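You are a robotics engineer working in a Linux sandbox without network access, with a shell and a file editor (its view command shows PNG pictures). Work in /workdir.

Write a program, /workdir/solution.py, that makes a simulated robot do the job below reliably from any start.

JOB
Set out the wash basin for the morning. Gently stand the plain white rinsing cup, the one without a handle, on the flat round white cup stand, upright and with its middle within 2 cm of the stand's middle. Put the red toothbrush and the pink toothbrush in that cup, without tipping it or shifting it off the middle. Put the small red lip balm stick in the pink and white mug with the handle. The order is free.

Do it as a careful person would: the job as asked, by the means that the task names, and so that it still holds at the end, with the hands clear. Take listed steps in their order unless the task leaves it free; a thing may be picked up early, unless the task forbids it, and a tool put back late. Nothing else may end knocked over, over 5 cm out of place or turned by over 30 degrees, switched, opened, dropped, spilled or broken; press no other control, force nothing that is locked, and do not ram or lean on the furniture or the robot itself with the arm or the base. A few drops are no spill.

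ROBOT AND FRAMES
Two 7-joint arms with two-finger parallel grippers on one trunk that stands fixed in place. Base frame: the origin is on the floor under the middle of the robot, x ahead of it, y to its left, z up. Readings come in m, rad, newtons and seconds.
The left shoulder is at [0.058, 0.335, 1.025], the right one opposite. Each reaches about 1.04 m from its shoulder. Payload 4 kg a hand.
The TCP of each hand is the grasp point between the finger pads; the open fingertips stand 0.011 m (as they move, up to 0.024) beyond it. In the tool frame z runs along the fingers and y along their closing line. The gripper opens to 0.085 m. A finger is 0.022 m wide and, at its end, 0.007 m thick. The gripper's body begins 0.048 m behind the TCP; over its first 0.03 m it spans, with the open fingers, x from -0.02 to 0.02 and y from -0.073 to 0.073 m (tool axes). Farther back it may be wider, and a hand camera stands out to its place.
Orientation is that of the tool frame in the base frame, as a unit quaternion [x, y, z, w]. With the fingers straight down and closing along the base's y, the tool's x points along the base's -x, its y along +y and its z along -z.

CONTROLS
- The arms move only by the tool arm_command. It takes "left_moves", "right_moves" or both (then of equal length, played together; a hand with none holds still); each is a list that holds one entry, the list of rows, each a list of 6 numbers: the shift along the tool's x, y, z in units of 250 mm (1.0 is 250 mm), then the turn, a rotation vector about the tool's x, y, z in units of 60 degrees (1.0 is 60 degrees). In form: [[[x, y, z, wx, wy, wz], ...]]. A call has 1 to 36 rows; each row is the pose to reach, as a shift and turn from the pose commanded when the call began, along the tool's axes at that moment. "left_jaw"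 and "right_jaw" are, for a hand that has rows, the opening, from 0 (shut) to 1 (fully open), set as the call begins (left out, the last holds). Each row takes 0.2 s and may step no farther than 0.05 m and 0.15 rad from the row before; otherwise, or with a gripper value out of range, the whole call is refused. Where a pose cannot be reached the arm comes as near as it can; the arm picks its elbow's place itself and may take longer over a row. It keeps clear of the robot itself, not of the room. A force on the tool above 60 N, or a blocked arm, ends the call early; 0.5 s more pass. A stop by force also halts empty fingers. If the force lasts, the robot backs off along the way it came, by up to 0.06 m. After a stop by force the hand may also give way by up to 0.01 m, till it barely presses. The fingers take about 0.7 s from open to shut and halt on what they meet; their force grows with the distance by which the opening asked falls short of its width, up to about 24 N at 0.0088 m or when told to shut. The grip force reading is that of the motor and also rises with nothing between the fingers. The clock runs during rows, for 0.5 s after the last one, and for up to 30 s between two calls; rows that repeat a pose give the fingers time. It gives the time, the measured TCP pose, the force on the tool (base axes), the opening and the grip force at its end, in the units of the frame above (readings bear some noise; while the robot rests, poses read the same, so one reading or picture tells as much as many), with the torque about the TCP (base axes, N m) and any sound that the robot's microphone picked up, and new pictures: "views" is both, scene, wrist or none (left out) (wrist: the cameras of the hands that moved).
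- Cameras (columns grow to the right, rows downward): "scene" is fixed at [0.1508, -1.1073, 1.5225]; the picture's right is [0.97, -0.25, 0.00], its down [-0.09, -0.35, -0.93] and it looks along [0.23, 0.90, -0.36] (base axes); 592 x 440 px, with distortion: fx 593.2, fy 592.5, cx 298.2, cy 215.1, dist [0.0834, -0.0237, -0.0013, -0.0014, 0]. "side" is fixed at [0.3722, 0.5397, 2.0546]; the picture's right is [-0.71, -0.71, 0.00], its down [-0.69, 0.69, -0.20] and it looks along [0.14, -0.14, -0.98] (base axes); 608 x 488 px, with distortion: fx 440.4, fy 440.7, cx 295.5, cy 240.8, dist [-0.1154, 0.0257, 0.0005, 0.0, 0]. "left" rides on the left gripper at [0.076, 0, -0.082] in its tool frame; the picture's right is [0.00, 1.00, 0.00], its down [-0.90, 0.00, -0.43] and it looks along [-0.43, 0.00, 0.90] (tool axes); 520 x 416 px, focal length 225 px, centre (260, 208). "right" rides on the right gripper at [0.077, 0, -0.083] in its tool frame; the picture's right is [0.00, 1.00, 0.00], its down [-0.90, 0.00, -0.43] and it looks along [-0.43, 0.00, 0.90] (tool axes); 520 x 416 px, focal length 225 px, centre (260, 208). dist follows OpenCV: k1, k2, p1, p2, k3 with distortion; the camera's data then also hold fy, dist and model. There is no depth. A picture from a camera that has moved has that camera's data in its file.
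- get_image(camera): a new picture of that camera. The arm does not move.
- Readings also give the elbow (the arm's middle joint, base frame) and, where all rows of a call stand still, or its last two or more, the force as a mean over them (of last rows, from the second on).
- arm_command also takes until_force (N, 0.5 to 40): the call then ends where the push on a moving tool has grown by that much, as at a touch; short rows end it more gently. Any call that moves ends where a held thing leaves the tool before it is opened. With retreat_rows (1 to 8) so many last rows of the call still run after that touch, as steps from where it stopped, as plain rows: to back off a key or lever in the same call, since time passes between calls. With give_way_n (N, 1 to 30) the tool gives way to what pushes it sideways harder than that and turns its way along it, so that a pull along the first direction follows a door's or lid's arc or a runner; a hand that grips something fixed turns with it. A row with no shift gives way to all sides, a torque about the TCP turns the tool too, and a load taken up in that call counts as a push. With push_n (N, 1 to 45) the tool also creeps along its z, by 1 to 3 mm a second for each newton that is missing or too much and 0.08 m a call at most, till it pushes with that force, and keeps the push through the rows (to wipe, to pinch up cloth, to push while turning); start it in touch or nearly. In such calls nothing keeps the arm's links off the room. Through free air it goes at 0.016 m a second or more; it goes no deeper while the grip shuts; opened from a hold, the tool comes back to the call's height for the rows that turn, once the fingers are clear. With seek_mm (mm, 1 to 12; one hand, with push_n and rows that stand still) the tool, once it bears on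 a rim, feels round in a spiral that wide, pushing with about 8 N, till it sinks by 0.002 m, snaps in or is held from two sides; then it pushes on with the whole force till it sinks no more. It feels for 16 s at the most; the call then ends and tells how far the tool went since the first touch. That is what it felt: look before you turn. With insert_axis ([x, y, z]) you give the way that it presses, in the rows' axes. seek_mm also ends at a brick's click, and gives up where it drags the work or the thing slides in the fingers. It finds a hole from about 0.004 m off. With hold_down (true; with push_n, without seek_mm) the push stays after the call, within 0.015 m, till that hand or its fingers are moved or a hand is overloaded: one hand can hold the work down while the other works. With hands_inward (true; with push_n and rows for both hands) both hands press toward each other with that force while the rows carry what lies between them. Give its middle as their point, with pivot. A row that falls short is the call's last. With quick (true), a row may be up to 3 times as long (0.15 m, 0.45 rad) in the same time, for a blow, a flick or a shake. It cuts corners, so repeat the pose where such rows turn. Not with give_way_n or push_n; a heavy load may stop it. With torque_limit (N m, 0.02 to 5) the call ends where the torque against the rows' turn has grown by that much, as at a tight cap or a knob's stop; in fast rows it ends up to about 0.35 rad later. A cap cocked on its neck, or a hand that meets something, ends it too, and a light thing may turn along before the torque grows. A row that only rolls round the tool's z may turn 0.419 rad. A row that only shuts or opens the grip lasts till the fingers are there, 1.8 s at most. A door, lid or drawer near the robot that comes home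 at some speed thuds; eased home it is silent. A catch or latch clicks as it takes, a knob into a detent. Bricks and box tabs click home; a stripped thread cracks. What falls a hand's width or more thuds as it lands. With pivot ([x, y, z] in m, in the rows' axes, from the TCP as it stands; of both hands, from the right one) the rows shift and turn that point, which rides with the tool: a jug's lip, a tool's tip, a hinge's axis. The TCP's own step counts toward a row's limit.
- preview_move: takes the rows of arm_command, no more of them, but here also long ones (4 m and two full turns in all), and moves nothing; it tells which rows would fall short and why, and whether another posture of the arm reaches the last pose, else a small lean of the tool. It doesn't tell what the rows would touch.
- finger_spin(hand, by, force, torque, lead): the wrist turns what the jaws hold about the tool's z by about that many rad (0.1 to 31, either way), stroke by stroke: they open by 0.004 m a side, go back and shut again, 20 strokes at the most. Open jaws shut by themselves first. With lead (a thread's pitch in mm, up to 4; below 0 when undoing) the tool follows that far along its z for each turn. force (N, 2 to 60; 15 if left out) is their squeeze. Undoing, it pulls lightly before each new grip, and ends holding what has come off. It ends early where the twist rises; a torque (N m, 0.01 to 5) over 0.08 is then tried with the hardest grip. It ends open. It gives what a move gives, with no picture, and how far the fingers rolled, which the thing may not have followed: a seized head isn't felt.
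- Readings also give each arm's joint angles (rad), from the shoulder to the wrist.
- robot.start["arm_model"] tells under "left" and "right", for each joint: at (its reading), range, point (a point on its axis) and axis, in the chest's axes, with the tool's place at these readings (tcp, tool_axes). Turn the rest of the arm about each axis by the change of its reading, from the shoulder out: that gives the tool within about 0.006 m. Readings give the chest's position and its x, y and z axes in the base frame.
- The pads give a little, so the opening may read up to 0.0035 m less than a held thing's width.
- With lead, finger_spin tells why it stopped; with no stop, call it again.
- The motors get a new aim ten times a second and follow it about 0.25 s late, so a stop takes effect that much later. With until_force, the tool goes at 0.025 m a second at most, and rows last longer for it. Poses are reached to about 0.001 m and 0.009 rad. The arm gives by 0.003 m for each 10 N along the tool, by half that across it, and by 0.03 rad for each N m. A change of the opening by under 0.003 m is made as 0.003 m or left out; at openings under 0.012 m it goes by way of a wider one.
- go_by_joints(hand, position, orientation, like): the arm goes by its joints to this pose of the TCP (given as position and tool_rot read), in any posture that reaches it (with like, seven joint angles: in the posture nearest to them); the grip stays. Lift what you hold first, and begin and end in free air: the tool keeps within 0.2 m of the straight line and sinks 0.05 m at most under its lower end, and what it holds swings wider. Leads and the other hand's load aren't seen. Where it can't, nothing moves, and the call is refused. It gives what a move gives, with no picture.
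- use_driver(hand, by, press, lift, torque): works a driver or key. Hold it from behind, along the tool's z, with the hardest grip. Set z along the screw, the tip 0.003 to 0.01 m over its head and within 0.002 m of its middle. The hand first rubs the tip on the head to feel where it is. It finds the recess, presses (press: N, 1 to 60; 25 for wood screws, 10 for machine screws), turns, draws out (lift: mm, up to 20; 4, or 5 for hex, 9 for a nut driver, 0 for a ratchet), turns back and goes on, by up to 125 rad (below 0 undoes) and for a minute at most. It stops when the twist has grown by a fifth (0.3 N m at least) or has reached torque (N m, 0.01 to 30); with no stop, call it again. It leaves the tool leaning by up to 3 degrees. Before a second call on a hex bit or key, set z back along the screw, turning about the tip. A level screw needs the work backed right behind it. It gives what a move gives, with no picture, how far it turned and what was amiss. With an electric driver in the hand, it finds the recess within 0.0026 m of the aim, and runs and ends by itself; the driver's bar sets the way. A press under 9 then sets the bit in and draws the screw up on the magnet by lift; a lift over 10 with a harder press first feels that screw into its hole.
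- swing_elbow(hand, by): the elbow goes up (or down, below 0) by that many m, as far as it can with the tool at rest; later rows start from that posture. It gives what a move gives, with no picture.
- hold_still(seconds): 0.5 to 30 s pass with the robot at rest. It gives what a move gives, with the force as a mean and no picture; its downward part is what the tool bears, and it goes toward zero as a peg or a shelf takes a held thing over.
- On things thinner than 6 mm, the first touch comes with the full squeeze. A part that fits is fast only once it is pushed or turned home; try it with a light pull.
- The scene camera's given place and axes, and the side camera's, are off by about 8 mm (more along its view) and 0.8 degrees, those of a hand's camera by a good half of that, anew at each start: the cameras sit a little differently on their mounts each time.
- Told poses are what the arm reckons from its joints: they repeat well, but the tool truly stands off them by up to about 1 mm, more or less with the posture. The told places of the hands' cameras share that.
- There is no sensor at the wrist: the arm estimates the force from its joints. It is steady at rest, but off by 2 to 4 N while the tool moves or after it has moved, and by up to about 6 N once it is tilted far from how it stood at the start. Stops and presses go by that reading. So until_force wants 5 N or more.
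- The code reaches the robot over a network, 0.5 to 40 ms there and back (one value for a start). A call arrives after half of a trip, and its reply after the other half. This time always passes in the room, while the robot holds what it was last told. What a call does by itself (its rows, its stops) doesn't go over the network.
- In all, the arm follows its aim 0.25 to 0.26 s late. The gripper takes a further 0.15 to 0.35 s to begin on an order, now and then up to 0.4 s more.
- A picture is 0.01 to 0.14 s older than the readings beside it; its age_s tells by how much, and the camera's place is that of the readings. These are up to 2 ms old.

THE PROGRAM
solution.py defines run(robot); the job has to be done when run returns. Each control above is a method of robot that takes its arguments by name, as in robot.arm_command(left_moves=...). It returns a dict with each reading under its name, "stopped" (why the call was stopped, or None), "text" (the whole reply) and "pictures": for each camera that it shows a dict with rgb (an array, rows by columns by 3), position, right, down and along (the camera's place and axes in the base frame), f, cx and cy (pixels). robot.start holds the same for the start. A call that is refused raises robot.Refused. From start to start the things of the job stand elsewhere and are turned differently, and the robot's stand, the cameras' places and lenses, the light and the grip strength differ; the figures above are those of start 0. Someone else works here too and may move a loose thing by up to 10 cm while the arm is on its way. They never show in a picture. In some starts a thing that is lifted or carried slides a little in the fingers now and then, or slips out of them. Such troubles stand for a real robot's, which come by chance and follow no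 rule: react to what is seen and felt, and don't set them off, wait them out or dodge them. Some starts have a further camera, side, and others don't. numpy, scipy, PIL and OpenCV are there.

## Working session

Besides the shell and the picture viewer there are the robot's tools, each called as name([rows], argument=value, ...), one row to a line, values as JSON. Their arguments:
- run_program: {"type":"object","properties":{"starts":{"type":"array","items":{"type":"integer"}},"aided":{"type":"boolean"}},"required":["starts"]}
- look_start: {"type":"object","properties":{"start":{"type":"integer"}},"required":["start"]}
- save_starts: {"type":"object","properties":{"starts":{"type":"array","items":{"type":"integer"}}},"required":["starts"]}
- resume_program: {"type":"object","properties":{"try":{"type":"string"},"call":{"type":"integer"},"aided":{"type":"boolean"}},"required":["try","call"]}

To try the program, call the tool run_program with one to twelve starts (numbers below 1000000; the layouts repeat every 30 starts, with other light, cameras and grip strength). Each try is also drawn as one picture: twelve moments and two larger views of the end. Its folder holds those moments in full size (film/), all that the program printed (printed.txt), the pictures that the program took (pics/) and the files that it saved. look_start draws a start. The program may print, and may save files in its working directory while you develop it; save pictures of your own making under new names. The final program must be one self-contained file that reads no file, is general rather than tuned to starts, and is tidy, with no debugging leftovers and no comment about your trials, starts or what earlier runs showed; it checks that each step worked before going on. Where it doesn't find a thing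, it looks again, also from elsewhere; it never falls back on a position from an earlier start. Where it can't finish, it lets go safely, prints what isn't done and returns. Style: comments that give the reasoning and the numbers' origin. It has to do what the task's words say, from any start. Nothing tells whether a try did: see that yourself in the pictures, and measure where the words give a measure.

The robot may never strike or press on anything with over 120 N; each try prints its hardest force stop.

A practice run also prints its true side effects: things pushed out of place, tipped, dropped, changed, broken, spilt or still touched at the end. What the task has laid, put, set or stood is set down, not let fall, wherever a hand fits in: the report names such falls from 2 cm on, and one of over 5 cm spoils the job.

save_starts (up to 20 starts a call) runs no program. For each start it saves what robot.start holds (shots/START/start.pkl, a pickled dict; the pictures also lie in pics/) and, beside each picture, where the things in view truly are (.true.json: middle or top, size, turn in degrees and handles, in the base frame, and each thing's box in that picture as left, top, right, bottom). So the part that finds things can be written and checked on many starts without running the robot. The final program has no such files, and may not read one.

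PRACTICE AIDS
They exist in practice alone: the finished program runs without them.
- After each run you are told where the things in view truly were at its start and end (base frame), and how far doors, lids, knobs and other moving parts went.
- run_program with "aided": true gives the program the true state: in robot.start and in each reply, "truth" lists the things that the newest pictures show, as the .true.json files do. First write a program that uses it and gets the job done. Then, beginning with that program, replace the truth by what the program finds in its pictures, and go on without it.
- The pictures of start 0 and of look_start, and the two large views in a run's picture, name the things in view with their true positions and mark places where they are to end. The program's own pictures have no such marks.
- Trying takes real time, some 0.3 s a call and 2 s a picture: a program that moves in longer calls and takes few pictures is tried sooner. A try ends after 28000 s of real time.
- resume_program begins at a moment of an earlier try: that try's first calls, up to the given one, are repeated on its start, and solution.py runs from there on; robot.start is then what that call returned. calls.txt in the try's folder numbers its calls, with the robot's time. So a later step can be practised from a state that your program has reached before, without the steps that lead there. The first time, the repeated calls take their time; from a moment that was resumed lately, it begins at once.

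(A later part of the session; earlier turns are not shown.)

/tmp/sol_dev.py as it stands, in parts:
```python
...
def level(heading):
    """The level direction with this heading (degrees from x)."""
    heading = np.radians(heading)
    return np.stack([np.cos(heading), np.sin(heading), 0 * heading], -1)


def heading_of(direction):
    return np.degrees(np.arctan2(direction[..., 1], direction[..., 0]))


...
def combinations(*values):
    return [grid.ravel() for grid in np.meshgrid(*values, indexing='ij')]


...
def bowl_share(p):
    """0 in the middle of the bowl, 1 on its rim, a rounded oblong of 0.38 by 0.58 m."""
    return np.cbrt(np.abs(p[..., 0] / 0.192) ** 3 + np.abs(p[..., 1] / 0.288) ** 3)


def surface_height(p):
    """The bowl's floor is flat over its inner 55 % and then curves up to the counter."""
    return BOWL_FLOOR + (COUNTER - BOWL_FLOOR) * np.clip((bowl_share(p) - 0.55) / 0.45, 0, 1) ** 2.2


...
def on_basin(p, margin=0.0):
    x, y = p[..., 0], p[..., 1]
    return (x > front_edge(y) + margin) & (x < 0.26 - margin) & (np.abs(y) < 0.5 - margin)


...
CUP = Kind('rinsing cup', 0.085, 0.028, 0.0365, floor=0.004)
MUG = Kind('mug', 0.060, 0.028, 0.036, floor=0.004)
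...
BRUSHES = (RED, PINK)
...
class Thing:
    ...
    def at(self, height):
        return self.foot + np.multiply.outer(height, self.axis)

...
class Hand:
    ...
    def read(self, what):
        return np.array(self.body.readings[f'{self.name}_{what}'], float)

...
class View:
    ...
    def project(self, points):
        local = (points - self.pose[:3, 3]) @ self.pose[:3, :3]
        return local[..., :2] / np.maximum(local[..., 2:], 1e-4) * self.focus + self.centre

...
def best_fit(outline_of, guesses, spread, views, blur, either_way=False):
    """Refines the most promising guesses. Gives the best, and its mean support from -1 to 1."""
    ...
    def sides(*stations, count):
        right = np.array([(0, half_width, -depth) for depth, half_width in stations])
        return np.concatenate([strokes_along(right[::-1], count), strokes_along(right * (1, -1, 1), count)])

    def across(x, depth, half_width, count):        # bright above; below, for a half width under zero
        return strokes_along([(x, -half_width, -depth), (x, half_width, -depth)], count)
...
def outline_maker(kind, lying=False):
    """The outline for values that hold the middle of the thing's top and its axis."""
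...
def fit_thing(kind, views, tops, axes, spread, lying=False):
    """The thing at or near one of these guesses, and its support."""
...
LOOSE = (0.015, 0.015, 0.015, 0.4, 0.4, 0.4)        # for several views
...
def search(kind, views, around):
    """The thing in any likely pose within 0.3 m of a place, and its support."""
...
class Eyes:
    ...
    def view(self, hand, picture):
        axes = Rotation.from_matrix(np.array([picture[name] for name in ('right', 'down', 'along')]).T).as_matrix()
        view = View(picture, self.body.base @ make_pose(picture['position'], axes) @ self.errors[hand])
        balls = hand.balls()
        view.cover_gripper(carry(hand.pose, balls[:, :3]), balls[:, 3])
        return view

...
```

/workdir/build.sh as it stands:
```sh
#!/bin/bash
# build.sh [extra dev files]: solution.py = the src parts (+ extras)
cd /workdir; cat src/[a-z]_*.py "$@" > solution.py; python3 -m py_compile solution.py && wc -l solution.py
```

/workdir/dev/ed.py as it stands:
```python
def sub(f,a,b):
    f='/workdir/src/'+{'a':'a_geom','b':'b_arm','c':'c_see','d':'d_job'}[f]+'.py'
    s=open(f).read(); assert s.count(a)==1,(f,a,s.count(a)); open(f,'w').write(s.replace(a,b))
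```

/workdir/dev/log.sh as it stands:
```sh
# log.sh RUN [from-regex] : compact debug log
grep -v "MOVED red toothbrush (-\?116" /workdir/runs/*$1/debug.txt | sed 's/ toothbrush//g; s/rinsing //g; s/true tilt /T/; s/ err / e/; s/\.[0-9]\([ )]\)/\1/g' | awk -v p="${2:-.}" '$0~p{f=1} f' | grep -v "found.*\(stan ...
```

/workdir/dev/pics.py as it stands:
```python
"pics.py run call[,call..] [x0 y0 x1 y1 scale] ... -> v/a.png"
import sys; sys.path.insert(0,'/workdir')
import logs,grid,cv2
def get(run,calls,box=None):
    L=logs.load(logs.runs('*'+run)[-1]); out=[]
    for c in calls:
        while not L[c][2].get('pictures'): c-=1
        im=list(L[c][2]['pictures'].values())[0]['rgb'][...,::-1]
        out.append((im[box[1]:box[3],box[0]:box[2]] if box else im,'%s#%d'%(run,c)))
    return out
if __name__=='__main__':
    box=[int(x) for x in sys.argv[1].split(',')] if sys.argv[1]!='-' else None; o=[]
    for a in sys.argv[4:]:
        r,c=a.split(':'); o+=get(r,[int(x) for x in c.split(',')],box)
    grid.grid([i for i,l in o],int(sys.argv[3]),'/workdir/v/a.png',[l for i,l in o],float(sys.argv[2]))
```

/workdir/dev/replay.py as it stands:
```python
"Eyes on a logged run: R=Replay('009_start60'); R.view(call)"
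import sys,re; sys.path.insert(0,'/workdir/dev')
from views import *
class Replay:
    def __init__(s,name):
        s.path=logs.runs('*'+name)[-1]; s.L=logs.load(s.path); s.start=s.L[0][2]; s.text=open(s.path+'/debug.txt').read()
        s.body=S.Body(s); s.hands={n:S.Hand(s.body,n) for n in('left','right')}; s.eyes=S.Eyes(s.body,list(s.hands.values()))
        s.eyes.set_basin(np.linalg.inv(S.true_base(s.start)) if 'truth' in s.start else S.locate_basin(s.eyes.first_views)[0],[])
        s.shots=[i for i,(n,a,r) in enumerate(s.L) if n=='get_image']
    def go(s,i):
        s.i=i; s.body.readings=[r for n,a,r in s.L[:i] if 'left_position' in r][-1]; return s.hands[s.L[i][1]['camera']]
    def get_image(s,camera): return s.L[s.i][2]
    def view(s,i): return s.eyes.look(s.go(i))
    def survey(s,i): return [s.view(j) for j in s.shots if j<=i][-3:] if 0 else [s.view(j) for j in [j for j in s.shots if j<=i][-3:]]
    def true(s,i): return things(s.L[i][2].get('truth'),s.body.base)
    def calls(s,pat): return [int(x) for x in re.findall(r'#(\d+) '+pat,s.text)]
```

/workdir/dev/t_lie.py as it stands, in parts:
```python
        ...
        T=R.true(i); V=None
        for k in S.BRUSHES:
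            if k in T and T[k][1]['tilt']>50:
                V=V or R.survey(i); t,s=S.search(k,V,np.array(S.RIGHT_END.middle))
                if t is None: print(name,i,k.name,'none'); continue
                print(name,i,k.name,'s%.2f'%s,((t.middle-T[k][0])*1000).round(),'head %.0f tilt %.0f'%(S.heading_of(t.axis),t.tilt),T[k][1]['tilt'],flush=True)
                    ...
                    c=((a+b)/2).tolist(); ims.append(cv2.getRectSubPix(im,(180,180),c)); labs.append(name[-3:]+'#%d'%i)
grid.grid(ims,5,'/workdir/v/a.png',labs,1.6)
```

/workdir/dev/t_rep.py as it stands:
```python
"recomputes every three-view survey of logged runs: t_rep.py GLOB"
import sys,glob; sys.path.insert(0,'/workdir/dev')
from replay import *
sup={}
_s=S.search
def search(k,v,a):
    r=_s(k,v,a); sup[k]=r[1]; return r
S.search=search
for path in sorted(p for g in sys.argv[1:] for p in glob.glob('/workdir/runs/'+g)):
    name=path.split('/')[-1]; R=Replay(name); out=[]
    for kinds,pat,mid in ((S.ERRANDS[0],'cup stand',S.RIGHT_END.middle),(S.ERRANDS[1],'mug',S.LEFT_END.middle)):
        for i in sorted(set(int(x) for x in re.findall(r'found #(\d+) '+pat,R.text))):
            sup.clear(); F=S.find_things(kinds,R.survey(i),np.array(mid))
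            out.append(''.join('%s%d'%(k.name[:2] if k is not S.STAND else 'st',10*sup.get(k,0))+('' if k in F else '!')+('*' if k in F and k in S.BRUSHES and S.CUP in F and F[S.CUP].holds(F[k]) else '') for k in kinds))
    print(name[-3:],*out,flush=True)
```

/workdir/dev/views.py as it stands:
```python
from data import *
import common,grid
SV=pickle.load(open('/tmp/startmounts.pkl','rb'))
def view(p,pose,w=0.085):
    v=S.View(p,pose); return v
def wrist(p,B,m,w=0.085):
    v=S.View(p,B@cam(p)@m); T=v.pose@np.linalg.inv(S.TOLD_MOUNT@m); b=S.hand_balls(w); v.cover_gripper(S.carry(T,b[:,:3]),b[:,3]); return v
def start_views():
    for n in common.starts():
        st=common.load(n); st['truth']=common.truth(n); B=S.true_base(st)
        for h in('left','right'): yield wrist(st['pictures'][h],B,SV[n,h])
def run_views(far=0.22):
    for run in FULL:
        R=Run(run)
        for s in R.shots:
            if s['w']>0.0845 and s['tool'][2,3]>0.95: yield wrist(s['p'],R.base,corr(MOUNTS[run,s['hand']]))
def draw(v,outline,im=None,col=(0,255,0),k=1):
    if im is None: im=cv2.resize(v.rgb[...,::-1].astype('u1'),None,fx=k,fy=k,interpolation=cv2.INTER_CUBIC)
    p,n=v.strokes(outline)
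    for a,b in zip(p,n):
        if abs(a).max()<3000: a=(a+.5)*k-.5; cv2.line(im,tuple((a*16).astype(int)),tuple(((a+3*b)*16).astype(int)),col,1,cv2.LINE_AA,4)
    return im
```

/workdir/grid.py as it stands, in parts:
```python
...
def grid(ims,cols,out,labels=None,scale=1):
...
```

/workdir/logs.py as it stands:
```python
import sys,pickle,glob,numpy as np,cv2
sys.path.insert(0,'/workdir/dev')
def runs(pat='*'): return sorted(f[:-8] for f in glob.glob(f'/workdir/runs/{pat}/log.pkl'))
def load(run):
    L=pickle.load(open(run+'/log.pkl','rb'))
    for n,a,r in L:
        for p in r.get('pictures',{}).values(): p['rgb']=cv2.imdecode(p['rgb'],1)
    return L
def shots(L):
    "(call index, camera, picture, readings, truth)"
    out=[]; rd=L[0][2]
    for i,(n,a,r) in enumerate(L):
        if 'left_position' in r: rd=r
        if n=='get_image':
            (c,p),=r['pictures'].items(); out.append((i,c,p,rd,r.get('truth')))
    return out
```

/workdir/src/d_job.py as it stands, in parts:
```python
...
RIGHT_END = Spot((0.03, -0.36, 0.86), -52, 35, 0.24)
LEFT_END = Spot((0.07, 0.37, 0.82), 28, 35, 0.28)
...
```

View /workdir/v/a.png

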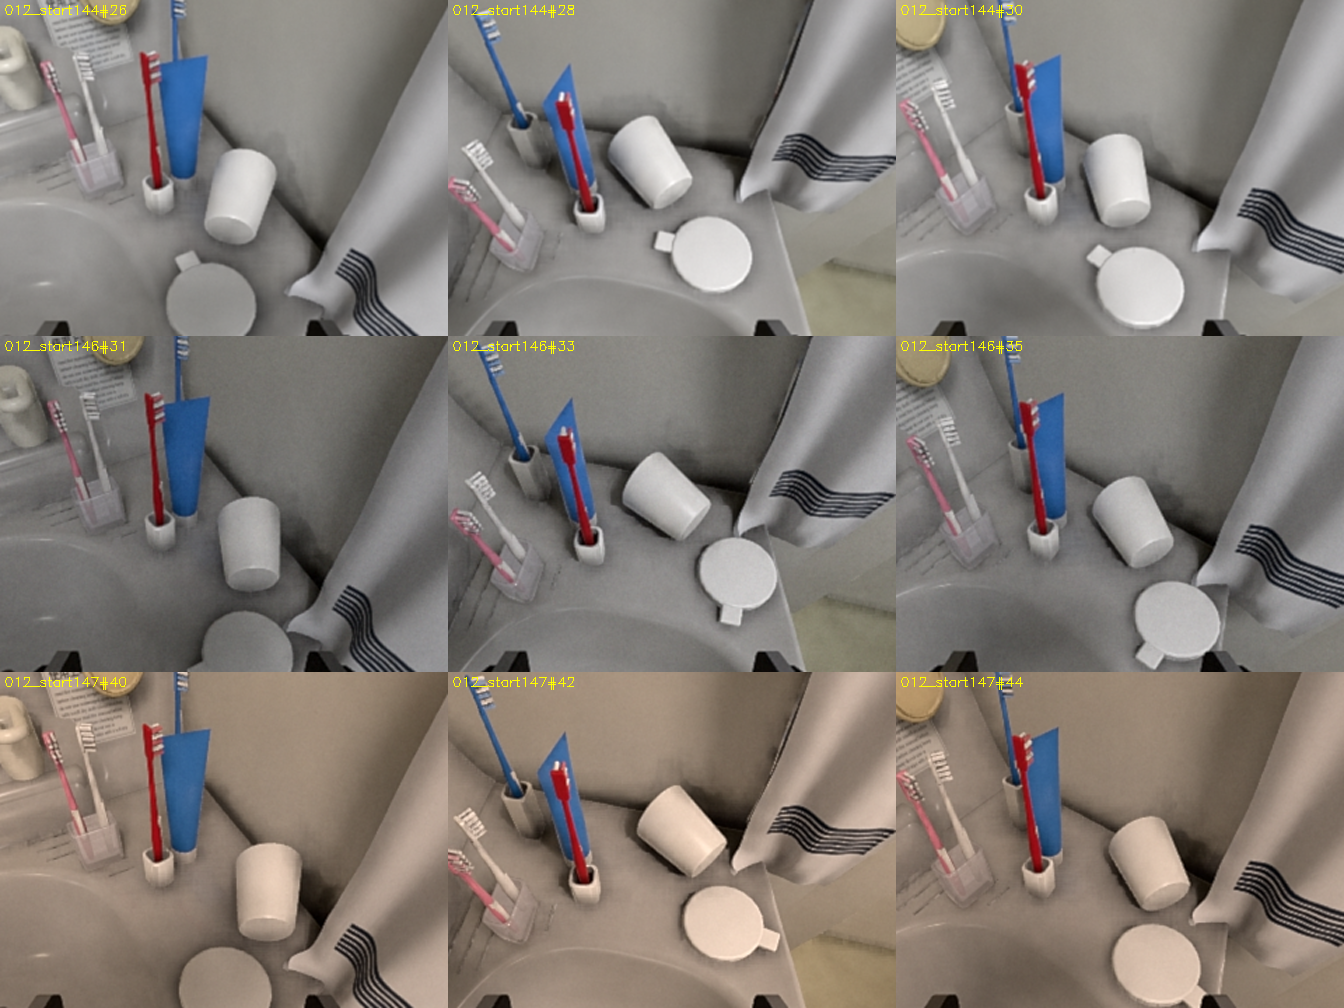

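```bash
cd /workdir && bash dev/log.sh 012_start142 "DROP pink" | grep -v "search red\|search cup\|found.*cup\|search mug" | head -60; echo; bash dev/log.sh 012_start143 "DROP pink" | grep -v "search red\|search cup\|found.*cup\|search mug" | head -50; echo; bash dev/log.sh 012_start144 "DROP lip" | grep -v "search red\|search cup\|found.*cup\|search mug" | head -22
```

```text
DROP pink at 0.88 #89
Setback with the pink: the pink is not in the hand
    search pink s0.77 pink (-11 -323 802) t93 e(0 -3 0) T95
  found #103 red (-86 -385 884) t30 e(-1 0 2) T31
  found #103 pink (-11 -323 802) t93 e(0 -3 0) T95
  grasp pink left heading -46 pitch 70 opening 0.026000000000000002 gap 0.0149
  again #105 s0.63 shift (-3 -1 -0) pink (-14 -324 802) t93 e(-2 -4 0) T95
  again #107 s0.65 shift (-4 -0 -0) pink (-15 -324 802) t93 e(-4 -4 0) T95
   -- call 109 stopped in row 14 (left hand): the force on the tool changed by as much as was asked; the commanded pose 
   -- call 111 stopped in row 4 (left hand): the force on the tool changed by as much as was asked; the commanded pose n
    #113 gripped pink (-11 -322 802) t93 e(0 -3 0) T94 w 0.0101
  place heading -89 pitch -19 lean to 45 gap 0.0105
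   !! travel #121 the arm took another posture
    lowered to (-0 -0 1) [-0 -1  1.1]
  ** #127 MOVED cup (5 -2 0) yaw -4 tilt 0 busy pink
  ** #127 MOVED red (5 -5 0) yaw -6 tilt 31 busy pink
    #127 down pink (-11 -323 804) t93 e(1 -2 2) T94 w 0.0101
Setback with the pink: the arm took another posture
    search pink s0.78 pink (-13 -324 802) t93 e(-0 -3 0) T95
  found #140 red (-85 -393 884) t29 e(-0 0 2) T31
  found #140 pink (-13 -324 802) t93 e(-0 -3 0) T95
  grasp pink left heading -46 pitch 69 opening 0.026000000000000002 gap 0.0148
  again #142 s0.69 shift (0 -0 0) pink (-13 -325 802) t93 e(0 -4 0) T95
  again #144 s0.62 shift (-5 -0 -0) pink (-18 -325 802) t93 e(-4 -4 0) T95
   -- call 146 stopped in row 15 (left hand): the force on the tool changed by as much as was asked; the commanded pose 
   -- call 148 stopped in row 5 (left hand): the force on the tool changed by as much as was asked; the commanded pose n
    #150 gripped pink (-13 -323 802) t93 e(-0 -3 -0) T94 w 0.0101
  place heading -89 pitch -18 lean to 45 gap 0.0111
    #161 over pink (-86 -356 989) t3 e(-3 3 1) T6 w 0.0101
    hangs #161 (-0 -19 2)
  place heading -80 pitch -7 lean to 45 gap 0.0155
    #163 over pink (-86 -357 989) t2 e(-2 -3 1) T6 w 0.0101
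    hangs #163 (1 -7 0)
  place heading -70 pitch -1 lean to 30 gap 0.0141
    #165 over pink (-83 -360 989) t3 e(-1 -5 1) T11 w 0.0101
    hangs #165 (0 -2 0)
    rim #165 cup 1.00
   -- call 166 stopped in row 5 (left hand): the force on the tool changed by as much as was asked; the commanded pose n
    lowered to (-0 -0 76) [ 1 -0 -4.3]
    #167 down pink (-82 -361 963) t3 e(-0 -6 0) T12 w 0.0101
  found #174 red (-84 -391 884) t29 e(-1 0 2) T31
  place heading -60 pitch -2 lean to 45 gap 0.0150
    #176 over pink (-86 -355 989) t3 e(-0 -5 1) T11 w 0.0101
    hangs #176 (1 -1 0)
   -- call 177 stopped in row 6 (left hand): the force on the tool changed by as much as was asked; the commanded pose n
    lowered to (0 0 76) [ 0 -0 -5.6]
  ** #178 MOVED red (-9 20 1) yaw -15 tilt 32 busy pink
    #178 down pink (-86 -355 963) t3 e(1 -8 0) T17 w 0.0101
  found #185 red (-75 -368 884) t31 e(-1 2 1) T32
  place heading -60 pitch 5 lean to -75 gap 0.0117
    #187 over pink (-97 -392 989) t2 e(-0 -4 3) T15 w 0.0101
    hangs #187 (1 -3 -0)
    lowered to (0 0 -1) [-1 -0 -5.1]
  ** #190 MOVED cup (4 8 0) yaw -2 tilt 0 busy pink
  ** #190 MOVED red (7 8 6) yaw -16 tilt 22 busy pink
    #190 down pink (-96 -391 885) t5 e(-1 -5 3) T17 w 0.0101
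    search pink s0.87 pink (-88 -389 878) t29 e(-3 -1 2) T29
  found #212 red (-64 -368 888) t24 e(0 2 0) T25
  found #212 pink (-88 -389 878) t29 e(-3 -1 2) T29
    red within 0

DROP pink at 0.39 #83
   !! call 85 heard thud
Setback with the pink: the pink is not in the hand
    search pink s0.74 pink (51 -81 655) t92 e(3 4 7) T90
  found #97 red (-9 -349 884) t31 e(-2 2 2) T31
  found #97 pink (51 -81 655) t92 e(3 4 7) T90
  grasp pink left heading -18 pitch 77 opening 0.026000000000000002 gap 0.0196
  again #99 s0.55 shift (-1 -0 -0) pink (50 -81 655) t92 e(1 4 7) T90
  again #101 s0.39 shift (-1 -1 -0) pink (49 -83 655) t92 e(1 2 7) T90
   -- call 103 stopped in row 16 (left hand): the force on the tool changed by as much as was asked; the commanded pose 
   -- call 105 stopped in row 3 (left hand): the force on the tool changed by as much as was asked; the commanded pose n
    #107 gripped pink (50 -84 655) t92 e(2 2 7) T90 w 0.01
  place heading -99 pitch -19 lean to 45 gap 0.0096
    #117 over pink (-8 -315 990) t2 e(4 6 1) T175 w 0.01
    hangs #117 (-4 -21 3)
  place heading -100 pitch -6 lean to 30 gap 0.0144
    #119 over pink (-5 -320 989) t3 e(3 0 2) T171 w 0.01
    hangs #119 (-1 -7 0)
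  place heading -110 pitch 6 lean to -135 gap 0.0105
    #121 over pink (-39 -346 989) t2 e(2 -3 2) T164 w 0.01
    hangs #121 (-0 -1 -0)
    rim #121 cup 1.00
    lowered to (0 0 -1) [-1  4  1.6]
  ** #124 MOVED cup (4 0 -1) yaw -1 tilt 0 busy pink
  ** #124 MOVED red (8 -1 6) yaw -2 tilt 22 busy pink
    #124 down pink (-38 -345 885) t5 e(2 -3 1) T161 w 0.01
    search pink s0.59 pink (-31 -353 878) t24 e(3 0 -0) T155
  found #140 red (-3 -356 889) t20 e(-2 2 1) T21
  found #140 pink (-31 -353 878) t24 e(3 0 -0) T155
    red within 0
    search lip balm s0.73 lip balm (47 457 824) t2 e(0 1 0) T0
  found #149 lip balm (46 457 824) t0 e(0 1 0) T0
  grasp lip balm left heading 55 pitch 35 opening 0.05 gap 0.0063
  again #152 s0.66 shift (-0 -1 0) lip balm (46 456 824) t0 e(-0 0 0) T0
  again #154 s0.66 shift (-0 -0 -0) lip balm (46 455 824) t0 e(-0 -0 0) T0
    #157 gripped lip balm (45 455 824) t0 e(-0 -0 0) T1 w 0.0168
  place heading 70 pitch 35 lean to -112 gap 0.0060
DROP lip balm at 0.62 #158
Setback with the lip balm: the lip balm is not in the hand
  ** #168 MOVED mug (-8 -12 0) yaw 3 tilt 0 busy lip balm
    red within 0
    search lip balm s0.50 lip balm (60 462 795) t66 e(2 2 -3) T90
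  found #172 lip balm (60 462 795) t66 e(2 2 -3) T90
  grasp lip balm left heading 62 pitch 73 opening 0.031 gap 0.0189
  again #174 s0.35 shift (-2 -0 -0) lip balm (57 462 795) t66 e(-0 1 -3) T90
  again #176 s0.18 shift (-12 -4 -0) lip balm (45 457 795) t66 e(-12 -2 -3) T90
Setback with the lip balm: the lip balm is no longer where it was
    red within 0
    search lip balm s0.53 lip balm (59 462 795) t66 e(2 1 -3) T90
  found #184 lip balm (59 462 795) t66 e(2 1 -3) T90

DROP lip balm at 0.54 #59
Setback with the lip balm: the lip balm is not in the hand
    red within 0
    search lip balm s0.44 lip balm (65 476 793) t64 e(0 3 -5) T90
  found #73 lip balm (65 476 793) t64 e(0 3 -5) T90
  grasp lip balm left heading 61 pitch 48 opening 0.031 gap 0.0028
  again #75 s0.36 shift (0 -3 -0) lip balm (65 473 793) t64 e(0 0 -5) T90
  again #77 s0.33 shift (-0 -0 -0) lip balm (65 473 793) t64 e(-0 0 -5) T90
   -- call 79 stopped in row 5 (left hand): the force on the tool changed by as much as was asked; the commanded pose no
   -- call 81 stopped in row 7 (left hand): the force on the tool changed by as much as was asked; the commanded pose no
  ** #83 MOVED mug (6 0 0) yaw -1 tilt 0 busy lip balm
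    #83 gripped lip balm (65 473 793) t64 e(1 0 -5) T90 w 0.0167
  place heading 60 pitch 30 lean to 60 gap -0.0002
    #86 over lip balm (120 418 900) t22 e(1 2 -3) T48 w 0.0167
    rim #86 mug 1.00
   -- call 88 stopped in row 8 (left hand): the force on the tool changed by as much as was asked; the commanded pose no
    lowered to (-0 -1 3) [ 0 -2  4.4]
  ** #89 MOVED mug (-4 2 2) yaw -2 tilt 6 busy lip balm
    #89 down lip balm (117 411 830) t44 e(-0 -0 -0) T52 w 0.0167
    red within 262
  found #98 lip balm (114 407 828) t0 e(-0 -2 3) T43
    search pink s0.73 pink (144 -283 878) t1 e(3 1 3) T0
```

```bash
cd /workdir && python3 dev/pics.py 130,120,390,416 1.2 5 012_start142:161,163,165,176,187 012_start143:117,119,121 012_start145:162,164
```

```text
(no output)
```

View /workdir/v/a.png

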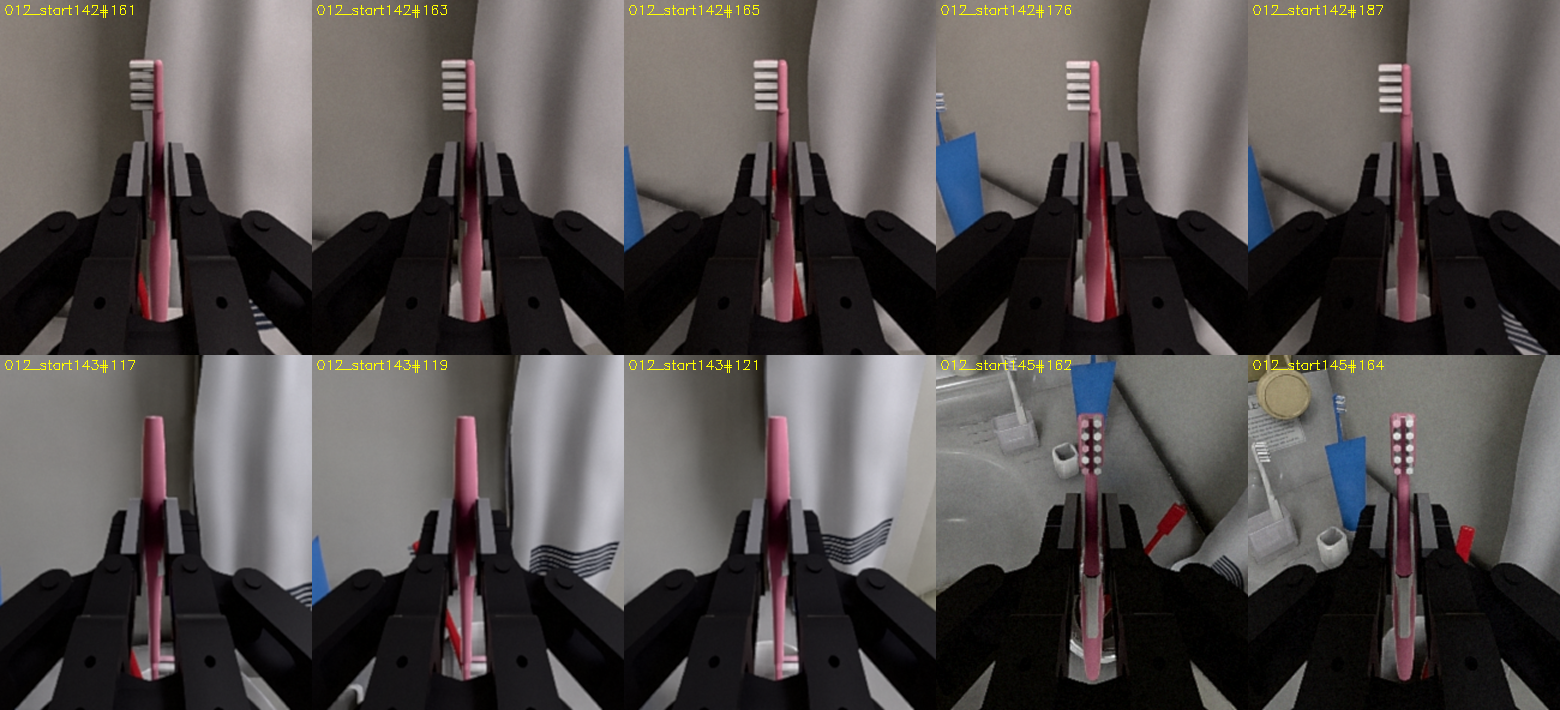

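```bash
cd /workdir && python3 - <<'E'
import sys; sys.path.insert(0,'dev')
from ed import sub
sub('c','''    if not len(pixels):
        return brush
''','''    palm = np.argwhere(view.clear)[-1, 0] - 4       # a foot below this row of the picture is hidden
    if not len(pixels) or min(pixels[-1, 0], view.project(brush.foot)[1]) > palm:
        return brush
''')
sub('c','''    if kind in BRUSHES:     # the line of a brush is found more easily than its ends, or which is which
        reach, senses = (0.15, (1, -1)) if thing.lies else (0.06, 1)
        slide, sense = combinations(np.arange(-reach, reach + 0.001, 0.002), senses)
        return fit_thing(kind, views, thing.at(slide + kind.length * (sense > 0)), np.outer(sense, thing.axis), LOOSE, thing.lies)
    return thing, support
''','''    # The line of a thin thing is found more easily than its ends, or which end is which.
    if thing.lies and len(points):
        slide, sense = combinations(np.linspace(-0.4, 1.4, 150) * kind.length, (1, -1))
        axes = np.outer(sense, level(heading_of(thing.axis)))
        middle = np.r_[thing.middle[:2], surface_height(thing.middle) + kind.top_radius]
        return fit_thing(kind, views, middle + slide[:, None] * axes, axes, LYING)
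    if kind in BRUSHES:
        return fit_thing(kind, views, thing.at(kind.length + np.arange(-0.06, 0.061, 0.002)), thing.axis, LOOSE)
    return thing, support
''')
sub('c','''def fit_thing(kind, views, tops, axes, spread, lying=False):''','''def fit_thing(kind, views, tops, axes, spread):''')
sub('c','''    values, support = best_fit(outline_maker(kind, lying), guesses, np.array(spread), views, 2, either_way=kind in (CUP, MUG))
''','''    outline_of = outline_maker(kind, lying=np.abs(guesses[:, 5]).max() < 0.5)
    values, support = best_fit(outline_of, guesses, np.array(spread), views, 2, either_way=kind in (CUP, MUG))
''')
sub('c','''thing.axis, SLIDING, thing.lies)''','''thing.axis, SLIDING)''')
sub('c','''SLIDING = (0.012''','''LYING = (0.015, 0.015, 0.003, 0.4, 0.4, 0.03)       # what lies rests on the surface
SLIDING = (0.012''')
sub('c','''    points = points[on_basin(points, -0.08) & (points[:, 2] > surface_height(points) - 0.01) & (points[:, 2] < 1.02)]
''','''    height, most = points[:, 2] - surface_height(points), np.where(bowl_share(points) < 0.9, 0.025, 0.23)     # in the bowl all lies
    points = points[on_basin(points, -0.08) & (height > -0.01) & (height < most)]
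''')
sub('a','''self.tilt > 55 ''','''self.tilt > 48 ''')
E
python3 - <<'E'
s=open('/workdir/dev/t_lie.py').read()
s=s.replace("""re.findall(r'found #(\\d+) cup stand',R.text)""","""re.findall(r'found #(\\d+) ',R.text)""").replace("for k in S.BRUSHES:","for k in (*S.BRUSHES,S.BALM):")
s=s.replace("T[k][1]['tilt']>50:","60<T[k][1]['tilt']<120 and re.search(r'#%d (%s)'%(i,'mug|lip' if k is S.BALM else 'cup|red|pink|rins'),R.text):").replace("np.array(S.RIGHT_END.middle))","np.array(S.LEFT_END.middle if k is S.BALM else S.RIGHT_END.middle if T[k][0][1]<-0.07 else (0,-0.2,0.8)))")
s=s.replace("print(name,i,k.name,","print(name[-3:],i,k.name[:4],").replace("grid.grid(ims,5,'/workdir/v/a.png',labs,1.6)","grid.grid(ims,7,'/workdir/v/a.png',labs,1.2)")
open('/workdir/dev/t_lie.py','w').write(s)
E
python3 dev/t_lie.py '011*12[01]' '011*13*' '012*'
```

```text
120 179 lip  s0.41 [ 3.  2. -5.] head -17 tilt 82 90
121 74 red  s0.64 [ -2. -11.  -5.] head -98 tilt 90 90
121 80 red  s0.75 [-0.  0. -5.] head -98 tilt 90 90
121 86 red  s0.75 [-0. -0. -4.] head -98 tilt 90 90
121 107 red  s0.35 [ 41. 126.  -9.] head 70 tilt 95 90
121 128 red  s0.76 [-1.  0. -3.] head -119 tilt 90 90
121 146 red  s0.38 [36. 64.  1.] head -114 tilt 90 90
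121 170 red  s0.38 [35. 63.  1.] head -114 tilt 90 90
121 238 red  s0.81 [ 2. -2. -1.] head -118 tilt 90 90
130 99 pink s0.62 [ 2. -2.  1.] head -63 tilt 91 92
130 105 pink s0.64 [ 2. -3.  0.] head -64 tilt 90 92
130 111 pink s0.65 [ 2. -3.  0.] head -63 tilt 91 92
130 117 pink s0.65 [ 2. -3. -0.] head -64 tilt 90 92
130 123 pink s0.64 [ 2. -2.  0.] head -64 tilt 91 92
130 129 pink s0.64 [ 2. -3.  0.] head -63 tilt 91 92
130 163 lip  s0.23 [-20.  -9.  -2.] head 25 tilt 92 90
130 182 lip  s0.29 [-27. -15.  -3.] head -156 tilt 90 90
130 196 lip  s0.29 [-27. -15.  -3.] head -155 tilt 89 90
130 228 pink s0.63 [ 3. -4.  0.] head -64 tilt 91 92
134 97 pink s0.79 [-2.  4.  0.] head 5 tilt 89 90
134 103 pink s0.79 [-5.  5.  1.] head 5 tilt 89 90
134 109 pink s0.78 [-2.  4. -1.] head 6 tilt 88 90
134 115 pink s0.78 [-3.  5.  1.] head 5 tilt 89 90
134 121 pink s0.78 [-3.  4.  0.] head 6 tilt 88 90
134 127 pink s0.78 [-4.  4.  0.] head 5 tilt 89 90
134 188 lip  s0.42 [-0. -4. -0.] head -42 tilt 83 90
134 197 lip  s0.37 [-0. -4. -0.] head -44 tilt 82 90
134 214 lip  s0.27 [-1. -4. -1.] head -42 tilt 89 90
134 220 lip  s0.46 [ 12.  -6. -23.] head -72 tilt 32 90
134 226 lip  s0.39 [ 0. -4. -1.] head -44 tilt 83 90
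134 264 pink s0.79 [-3.  4. -1.] head 6 tilt 88 90
140 95 pink s0.53 [ 63. -43. -62.] head -135 tilt 16 87
140 101 pink s0.48 [ 45. -49.  -9.] head -76 tilt 21 87
140 112 pink s0.77 [-1.  0.  1.] head 133 tilt 90 87
140 118 pink s0.73 [ 40. -19. -78.] head -76 tilt 26 87
140 128 pink s0.07 [115. -22.  -0.] head 26 tilt 90 87
140 134 pink s0.36 [ 44. -30. -67.] head -82 tilt 19 87
140 146 pink s0.83 [-2.  1.  2.] head 133 tilt 90 87
141 102 pink s0.59 [ 39.  15. -37.] head -142 tilt 41 90
141 131 pink s0.58 [ 66.  16. -15.] head -137 tilt 29 90
141 160 pink s0.49 [ 41.  21. -54.] head -138 tilt 38 90
141 169 pink s0.14 [ 98.  30. -39.] head -143 tilt 36 90
141 197 pink s0.56 [ 63.  17. -26.] head -129 tilt 25 90
141 206 pink s0.54 [ 53.  30. -70.] head -142 tilt 42 90
141 268 pink s0.78 [-4. -6.  1.] head -166 tilt 89 90
142 103 pink s0.77 [ 1. -4. -0.] head 7 tilt 93 95
142 140 pink s0.78 [ 0. -4. -0.] head 8 tilt 92 95
143 97 pink s0.60 [2. 7. 2.] head 157 tilt 90 90
143 172 lip  s0.27 [-25.  -4.  -1.] head -175 tilt 93 90
143 184 lip  s0.26 [-26.  -4.   1.] head -175 tilt 94 90
144 73 lip  s0.19 [ 22.  42. -18.] head -128 tilt 51 90
145 110 pink s0.37 [-1.  4. -0.] head -120 tilt 91 90
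145 122 pink s0.41 [ -1. -18. -89.] head 91 tilt 16 90
145 137 pink s0.41 [-2.  3. -1.] head -117 tilt 91 90
145 149 pink s0.36 [-4.  4. -5.] head 65 tilt 88 90
145 212 lip  s0.35 [  4. -26.  -1.] head -80 tilt 92 90
```

View /workdir/v/a.png

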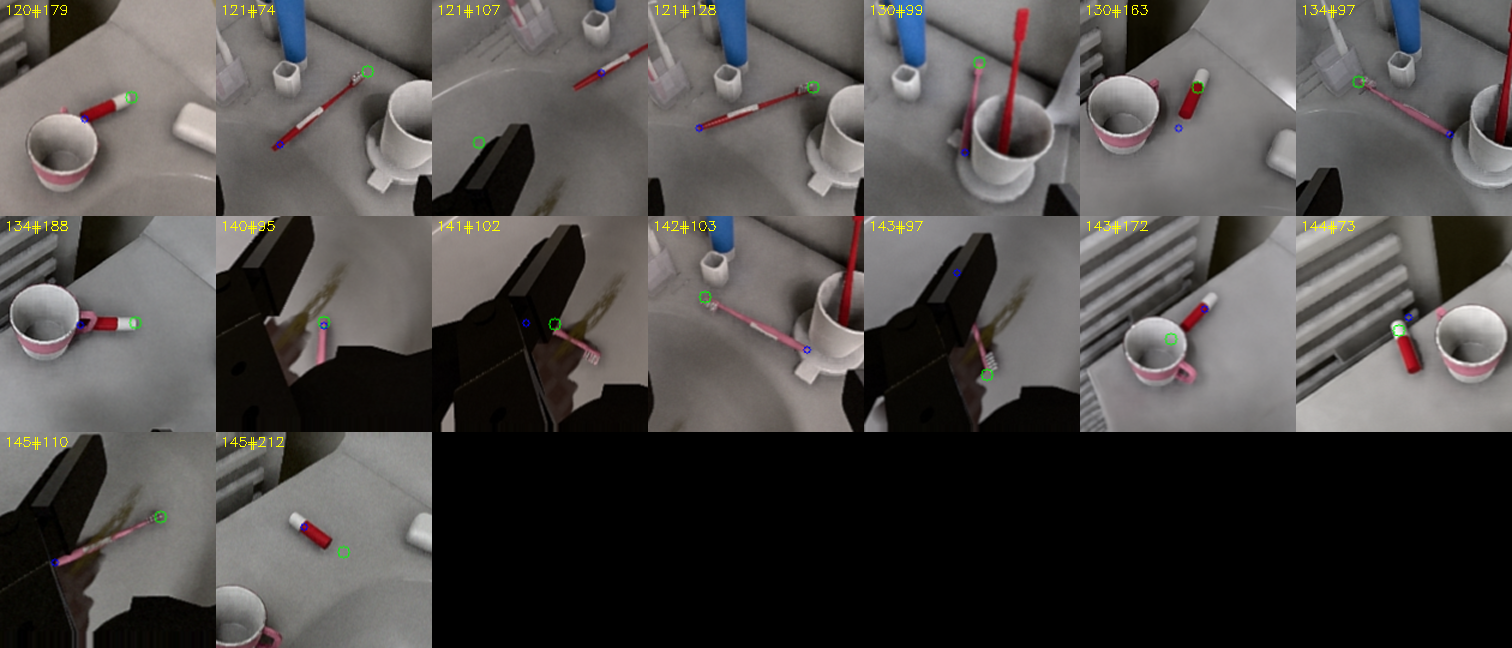

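```bash
cd /workdir && python3 - <<'E'
import sys; sys.path.insert(0,'dev')
from ed import sub
sub('c','''        axes = np.outer(sense, level(heading_of(thing.axis)))
        middle = np.r_[thing.middle[:2], surface_height(thing.middle) + kind.top_radius]
        return fit_thing(kind, views, middle + slide[:, None] * axes, axes, LYING)
''','''        axes = np.outer(sense, level(heading_of(thing.axis)))
        tops = thing.middle + slide[:, None] * axes
        tops[:, 2] = surface_height(tops - kind.length / 2 * axes) + kind.top_radius
        return fit_thing(kind, views, tops, axes, LYING)
''')
sub('c','''        return np.concatenate([rim, sides((0, radius), (0.02, radius), count=3), across(radius, 0.022, 0.005, 6),
                               sides((0.024, -radius), (length, -radius), count=6),
                               across(radius, length, -0.005, 4)])
''','''        body = [sides((0, radius), (0.02, radius), count=3), across(radius, 0.022, 0.005, 6),
                sides((0.024, -radius), (length, -radius), count=6)]
        return np.concatenate(body if lying else body + [rim, across(radius, length, -0.005, 4)])
''')
sub('c','''    points = points[np.linalg.norm((points - around)[:, :2], axis=1) < 0.3]
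''','''    # From the ends of the counter the fingers hide most of the bowl.
    points = points[(np.linalg.norm((points - around)[:, :2], axis=1) < 0.3) & (points[:, 2] > around[2] - 0.1)]
''')
E
sed -i 's/S.RIGHT_END.middle if T\[k\]\[0\]\[1\]<-0.07 else (0,-0.2,0.8)/S.RIGHT_END.middle if R.go(i).pose[1,3]<-0.09 else S.BOWL.middle/' dev/t_lie.py
python3 dev/t_lie.py '011*12[01]' '011*13*' '012*' | grep -v "^13[04] .* pink"
```

```text
120 179 lip  s0.83 [-4.  3. -3.] head -12 tilt 89 90
121 74 red  s0.64 [ -2. -11.  -5.] head -98 tilt 90 90
121 80 red  s0.75 [-0.  0. -5.] head -98 tilt 90 90
121 86 red  s0.75 [-0. -0. -4.] head -98 tilt 90 90
121 107 red  s0.75 [-1. -1. -5.] head -107 tilt 90 90
121 128 red  s0.76 [-1.  0. -3.] head -119 tilt 90 90
121 146 red  s0.81 [ 2. -2. -1.] head -118 tilt 90 90
121 170 red  s0.81 [ 2. -2. -1.] head -118 tilt 90 90
121 238 red  s0.81 [ 2. -2. -1.] head -118 tilt 90 90
130 163 lip  s0.79 [ 0. -0. -2.] head 25 tilt 90 90
130 182 lip  s0.77 [ 2. -2. -2.] head 25 tilt 90 90
130 196 lip  s0.77 [ 2. -2. -3.] head 25 tilt 90 90
134 188 lip  s0.65 [-1. -3.  0.] head -41 tilt 90 90
134 197 lip  s0.69 [-1. -3. -0.] head -40 tilt 90 90
134 214 lip  s0.67 [-1. -2. -3.] head -40 tilt 90 90
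134 220 lip  s0.46 [ 12.  -6. -23.] head -72 tilt 32 90
134 226 lip  s0.64 [-1. -3. -1.] head -41 tilt 90 90
140 95 pink none
140 101 pink none
140 112 pink none
140 118 pink none
140 128 pink none
140 134 pink none
140 146 pink s0.83 [-2.  1.  2.] head 133 tilt 90 87
141 102 pink none
141 131 pink none
141 160 pink none
141 169 pink none
141 197 pink none
141 206 pink none
141 268 pink none
142 103 pink s0.77 [ 1. -4. -0.] head 7 tilt 93 95
142 140 pink s0.78 [ 0. -4. -0.] head 8 tilt 92 95
143 97 pink none
143 172 lip  s0.79 [-0.  1. -2.] head 11 tilt 90 90
143 184 lip  s0.79 [ 0.  2. -3.] head 11 tilt 89 90
144 73 lip  s0.74 [-1. -1. -2.] head 73 tilt 90 90
145 110 pink none
145 122 pink none
145 137 pink none
145 149 pink none
145 212 lip  s0.85 [ 4. -1. -4.] head 93 tilt 89 90
```

```bash
cd /workdir && cat > /tmp/t1.py <<'E'
import sys; sys.path.insert(0,'/workdir/dev')
from replay import *
R=Replay('012_start142')
for i in range(112,128):
    n,a,r=R.L[i]
    if 'left_position' in r:
        R.body.readings=r; h=R.hands['left']; p=h.pose
        print(i,n,(p[:3,3]*1000).round(),p[:3,2].round(2),np.round(r['left_joint angles'],2),np.round(a['like'],2) if 'like' in a else '',r['clock'])
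print(R.L[121][2]['text'][:300]); print(h.chain.stops.T)
E
python3 /tmp/t1.py; grep -c "another posture" runs/00[789]*/debug.txt runs/01*/debug.txt | grep -v ":0"
```

```text
112 arm_command [  14. -316.  820.] [ 0.24 -0.24 -0.94] [-0.09  1.43 -1.4   0.52  1.5   1.3  -1.39]  206.6
114 arm_command [  15. -315.  887.] [ 0.24 -0.24 -0.94] [-0.04  1.34 -1.4   0.39  1.44  1.39 -1.3 ]  209.3
115 go_by_joints [  34. -325.  989.] [ 0.54 -0.45 -0.71] [-0.25  1.13 -1.24  1.    1.63  1.02 -1.67] [-0.25  1.14 -1.27  1.    1.66  1.05 -1.67] 213.9
116 go_by_joints [ -58. -276.  979.] [ 0.48 -0.63 -0.61] [-0.46  0.93 -1.12  1.61  1.88  0.68 -2.06] [-0.47  0.94 -1.15  1.61  1.89  0.7  -2.05] 216.2
117 go_by_joints [-192. -297.  932.] [ 0.04 -0.75 -0.66] [-0.48  0.96 -1.09  1.69  1.42  0.3  -1.44] [-0.49  0.98 -1.12  1.69  1.44  0.32 -1.44] 219.1
118 go_by_joints [-257. -323.  970.] [-0.17 -0.88 -0.43] [-0.51  1.02 -1.1   1.76  1.15 -0.05 -0.98] [-0.51  1.02 -1.1   1.76  0.99 -0.06 -0.82] 221.8
119 go_by_joints [-212. -334. 1019.] [-0.01 -0.98 -0.18] [-0.53  1.05 -1.06  1.83  0.56 -0.43 -0.23] [-0.54  1.05 -1.07  1.84  0.55 -0.43 -0.21] 224.7
120 go_by_joints [ -95. -293. 1009.] [ 0.39 -0.91 -0.13] [-0.55  1.07 -1.01  1.91  0.12 -0.82  0.36] [-0.56  1.09 -1.04  1.91  0.1  -0.81  0.4 ] 227.1
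121 go_by_joints [ -62. -324. 1042.] [ 0.28 -0.95  0.16] [-0.18  0.97 -0.28  1.71  0.58 -1.21 -0.33] [-0.55  1.23 -0.96  1.69  0.68 -0.88  0.18] 229.8
122 arm_command [ -62. -324. 1042.] [ 0.28 -0.95  0.16] [-0.18  0.98 -0.28  1.71  0.58 -1.21 -0.33]  231.5
123 arm_command [ -62. -324. 1062.] [ 0.28 -0.95  0.16] [-0.19  0.93 -0.28  1.71  0.58 -1.18 -0.35]  233.0
124 arm_command [  14. -316.  887.] [ 0.24 -0.25 -0.94] [ 0.18  1.17  0.32  0.46 -0.29  1.19 -0.98]  237.2
125 arm_command [  14. -316.  830.] [ 0.24 -0.24 -0.94] [ 0.19  1.21  0.31  0.54 -0.29  1.07 -0.97]  240.5
126 arm_command [  14. -316.  821.] [ 0.24 -0.24 -0.94] [ 0.19  1.22  0.31  0.55 -0.29  1.05 -0.97]  243.2
clock: 229.8
left_position: [0.8147, 0.1864, 1.0425]
left_tool_rot: [0.643, -0.073, 0.707, 0.286]
left_force: [0.4, -0.9, -5.1]
left_moment: [-0.47, -0.89, 0.13]
left_grip_width: 0.0101
left_gripper_force: 19.9
left_joint angles: [-0.182, 0.974, -0.276, 1.707, 0.585, -1.213, -0.333]
left_elbow: [0.4
[[-3.0543 -2.1991 -3.0543  0.0349 -3.0543 -2.042  -3.0543]
 [ 3.0543  2.1991  3.0543  2.5307  3.0543  2.042   3.0543]]
runs/012_start142/debug.txt:2
```

```bash
cd /workdir && python3 dev/t_rep.py '010*9[237]' '010*10[04]' 2>&1 | tail; ./build.sh dev/rec.py; cp -r src old/src_4
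```

```text
100 re8pi7ri7st8 re8pi7ri7st6 re8*pi7ri6st6 re8*pi7*ri6st6 re8*pi7*ri7st6 mu7li5 mu8li0
104 re8pi7ri7st8 re8pi7ri6st7 re8*pi7ri5st7 re8*pi7*ri6st7 re8*pi8*ri6st7 mu6li7 mu8li0
t92 re8pi7ri7st8 re8pi7ri7st7 re8*pi7ri6st6 re9*pi7*ri6st7 re9*pi7*ri6st7 mu7li7 mu8li0
t93 re8pi7ri7st8 re8pi7ri7st6 re9*pi7ri6st7 re8*pi7*ri6st6 re8*pi7*ri6st6 mu8li7 mu8li0
t97 re8pi8ri6st7 re8pi7ri7st5 re8*pi7ri7st5 re8*pi8*ri6st6 re8*pi8*ri6st5 mu7li7 mu8li0
1508 solution.py
```

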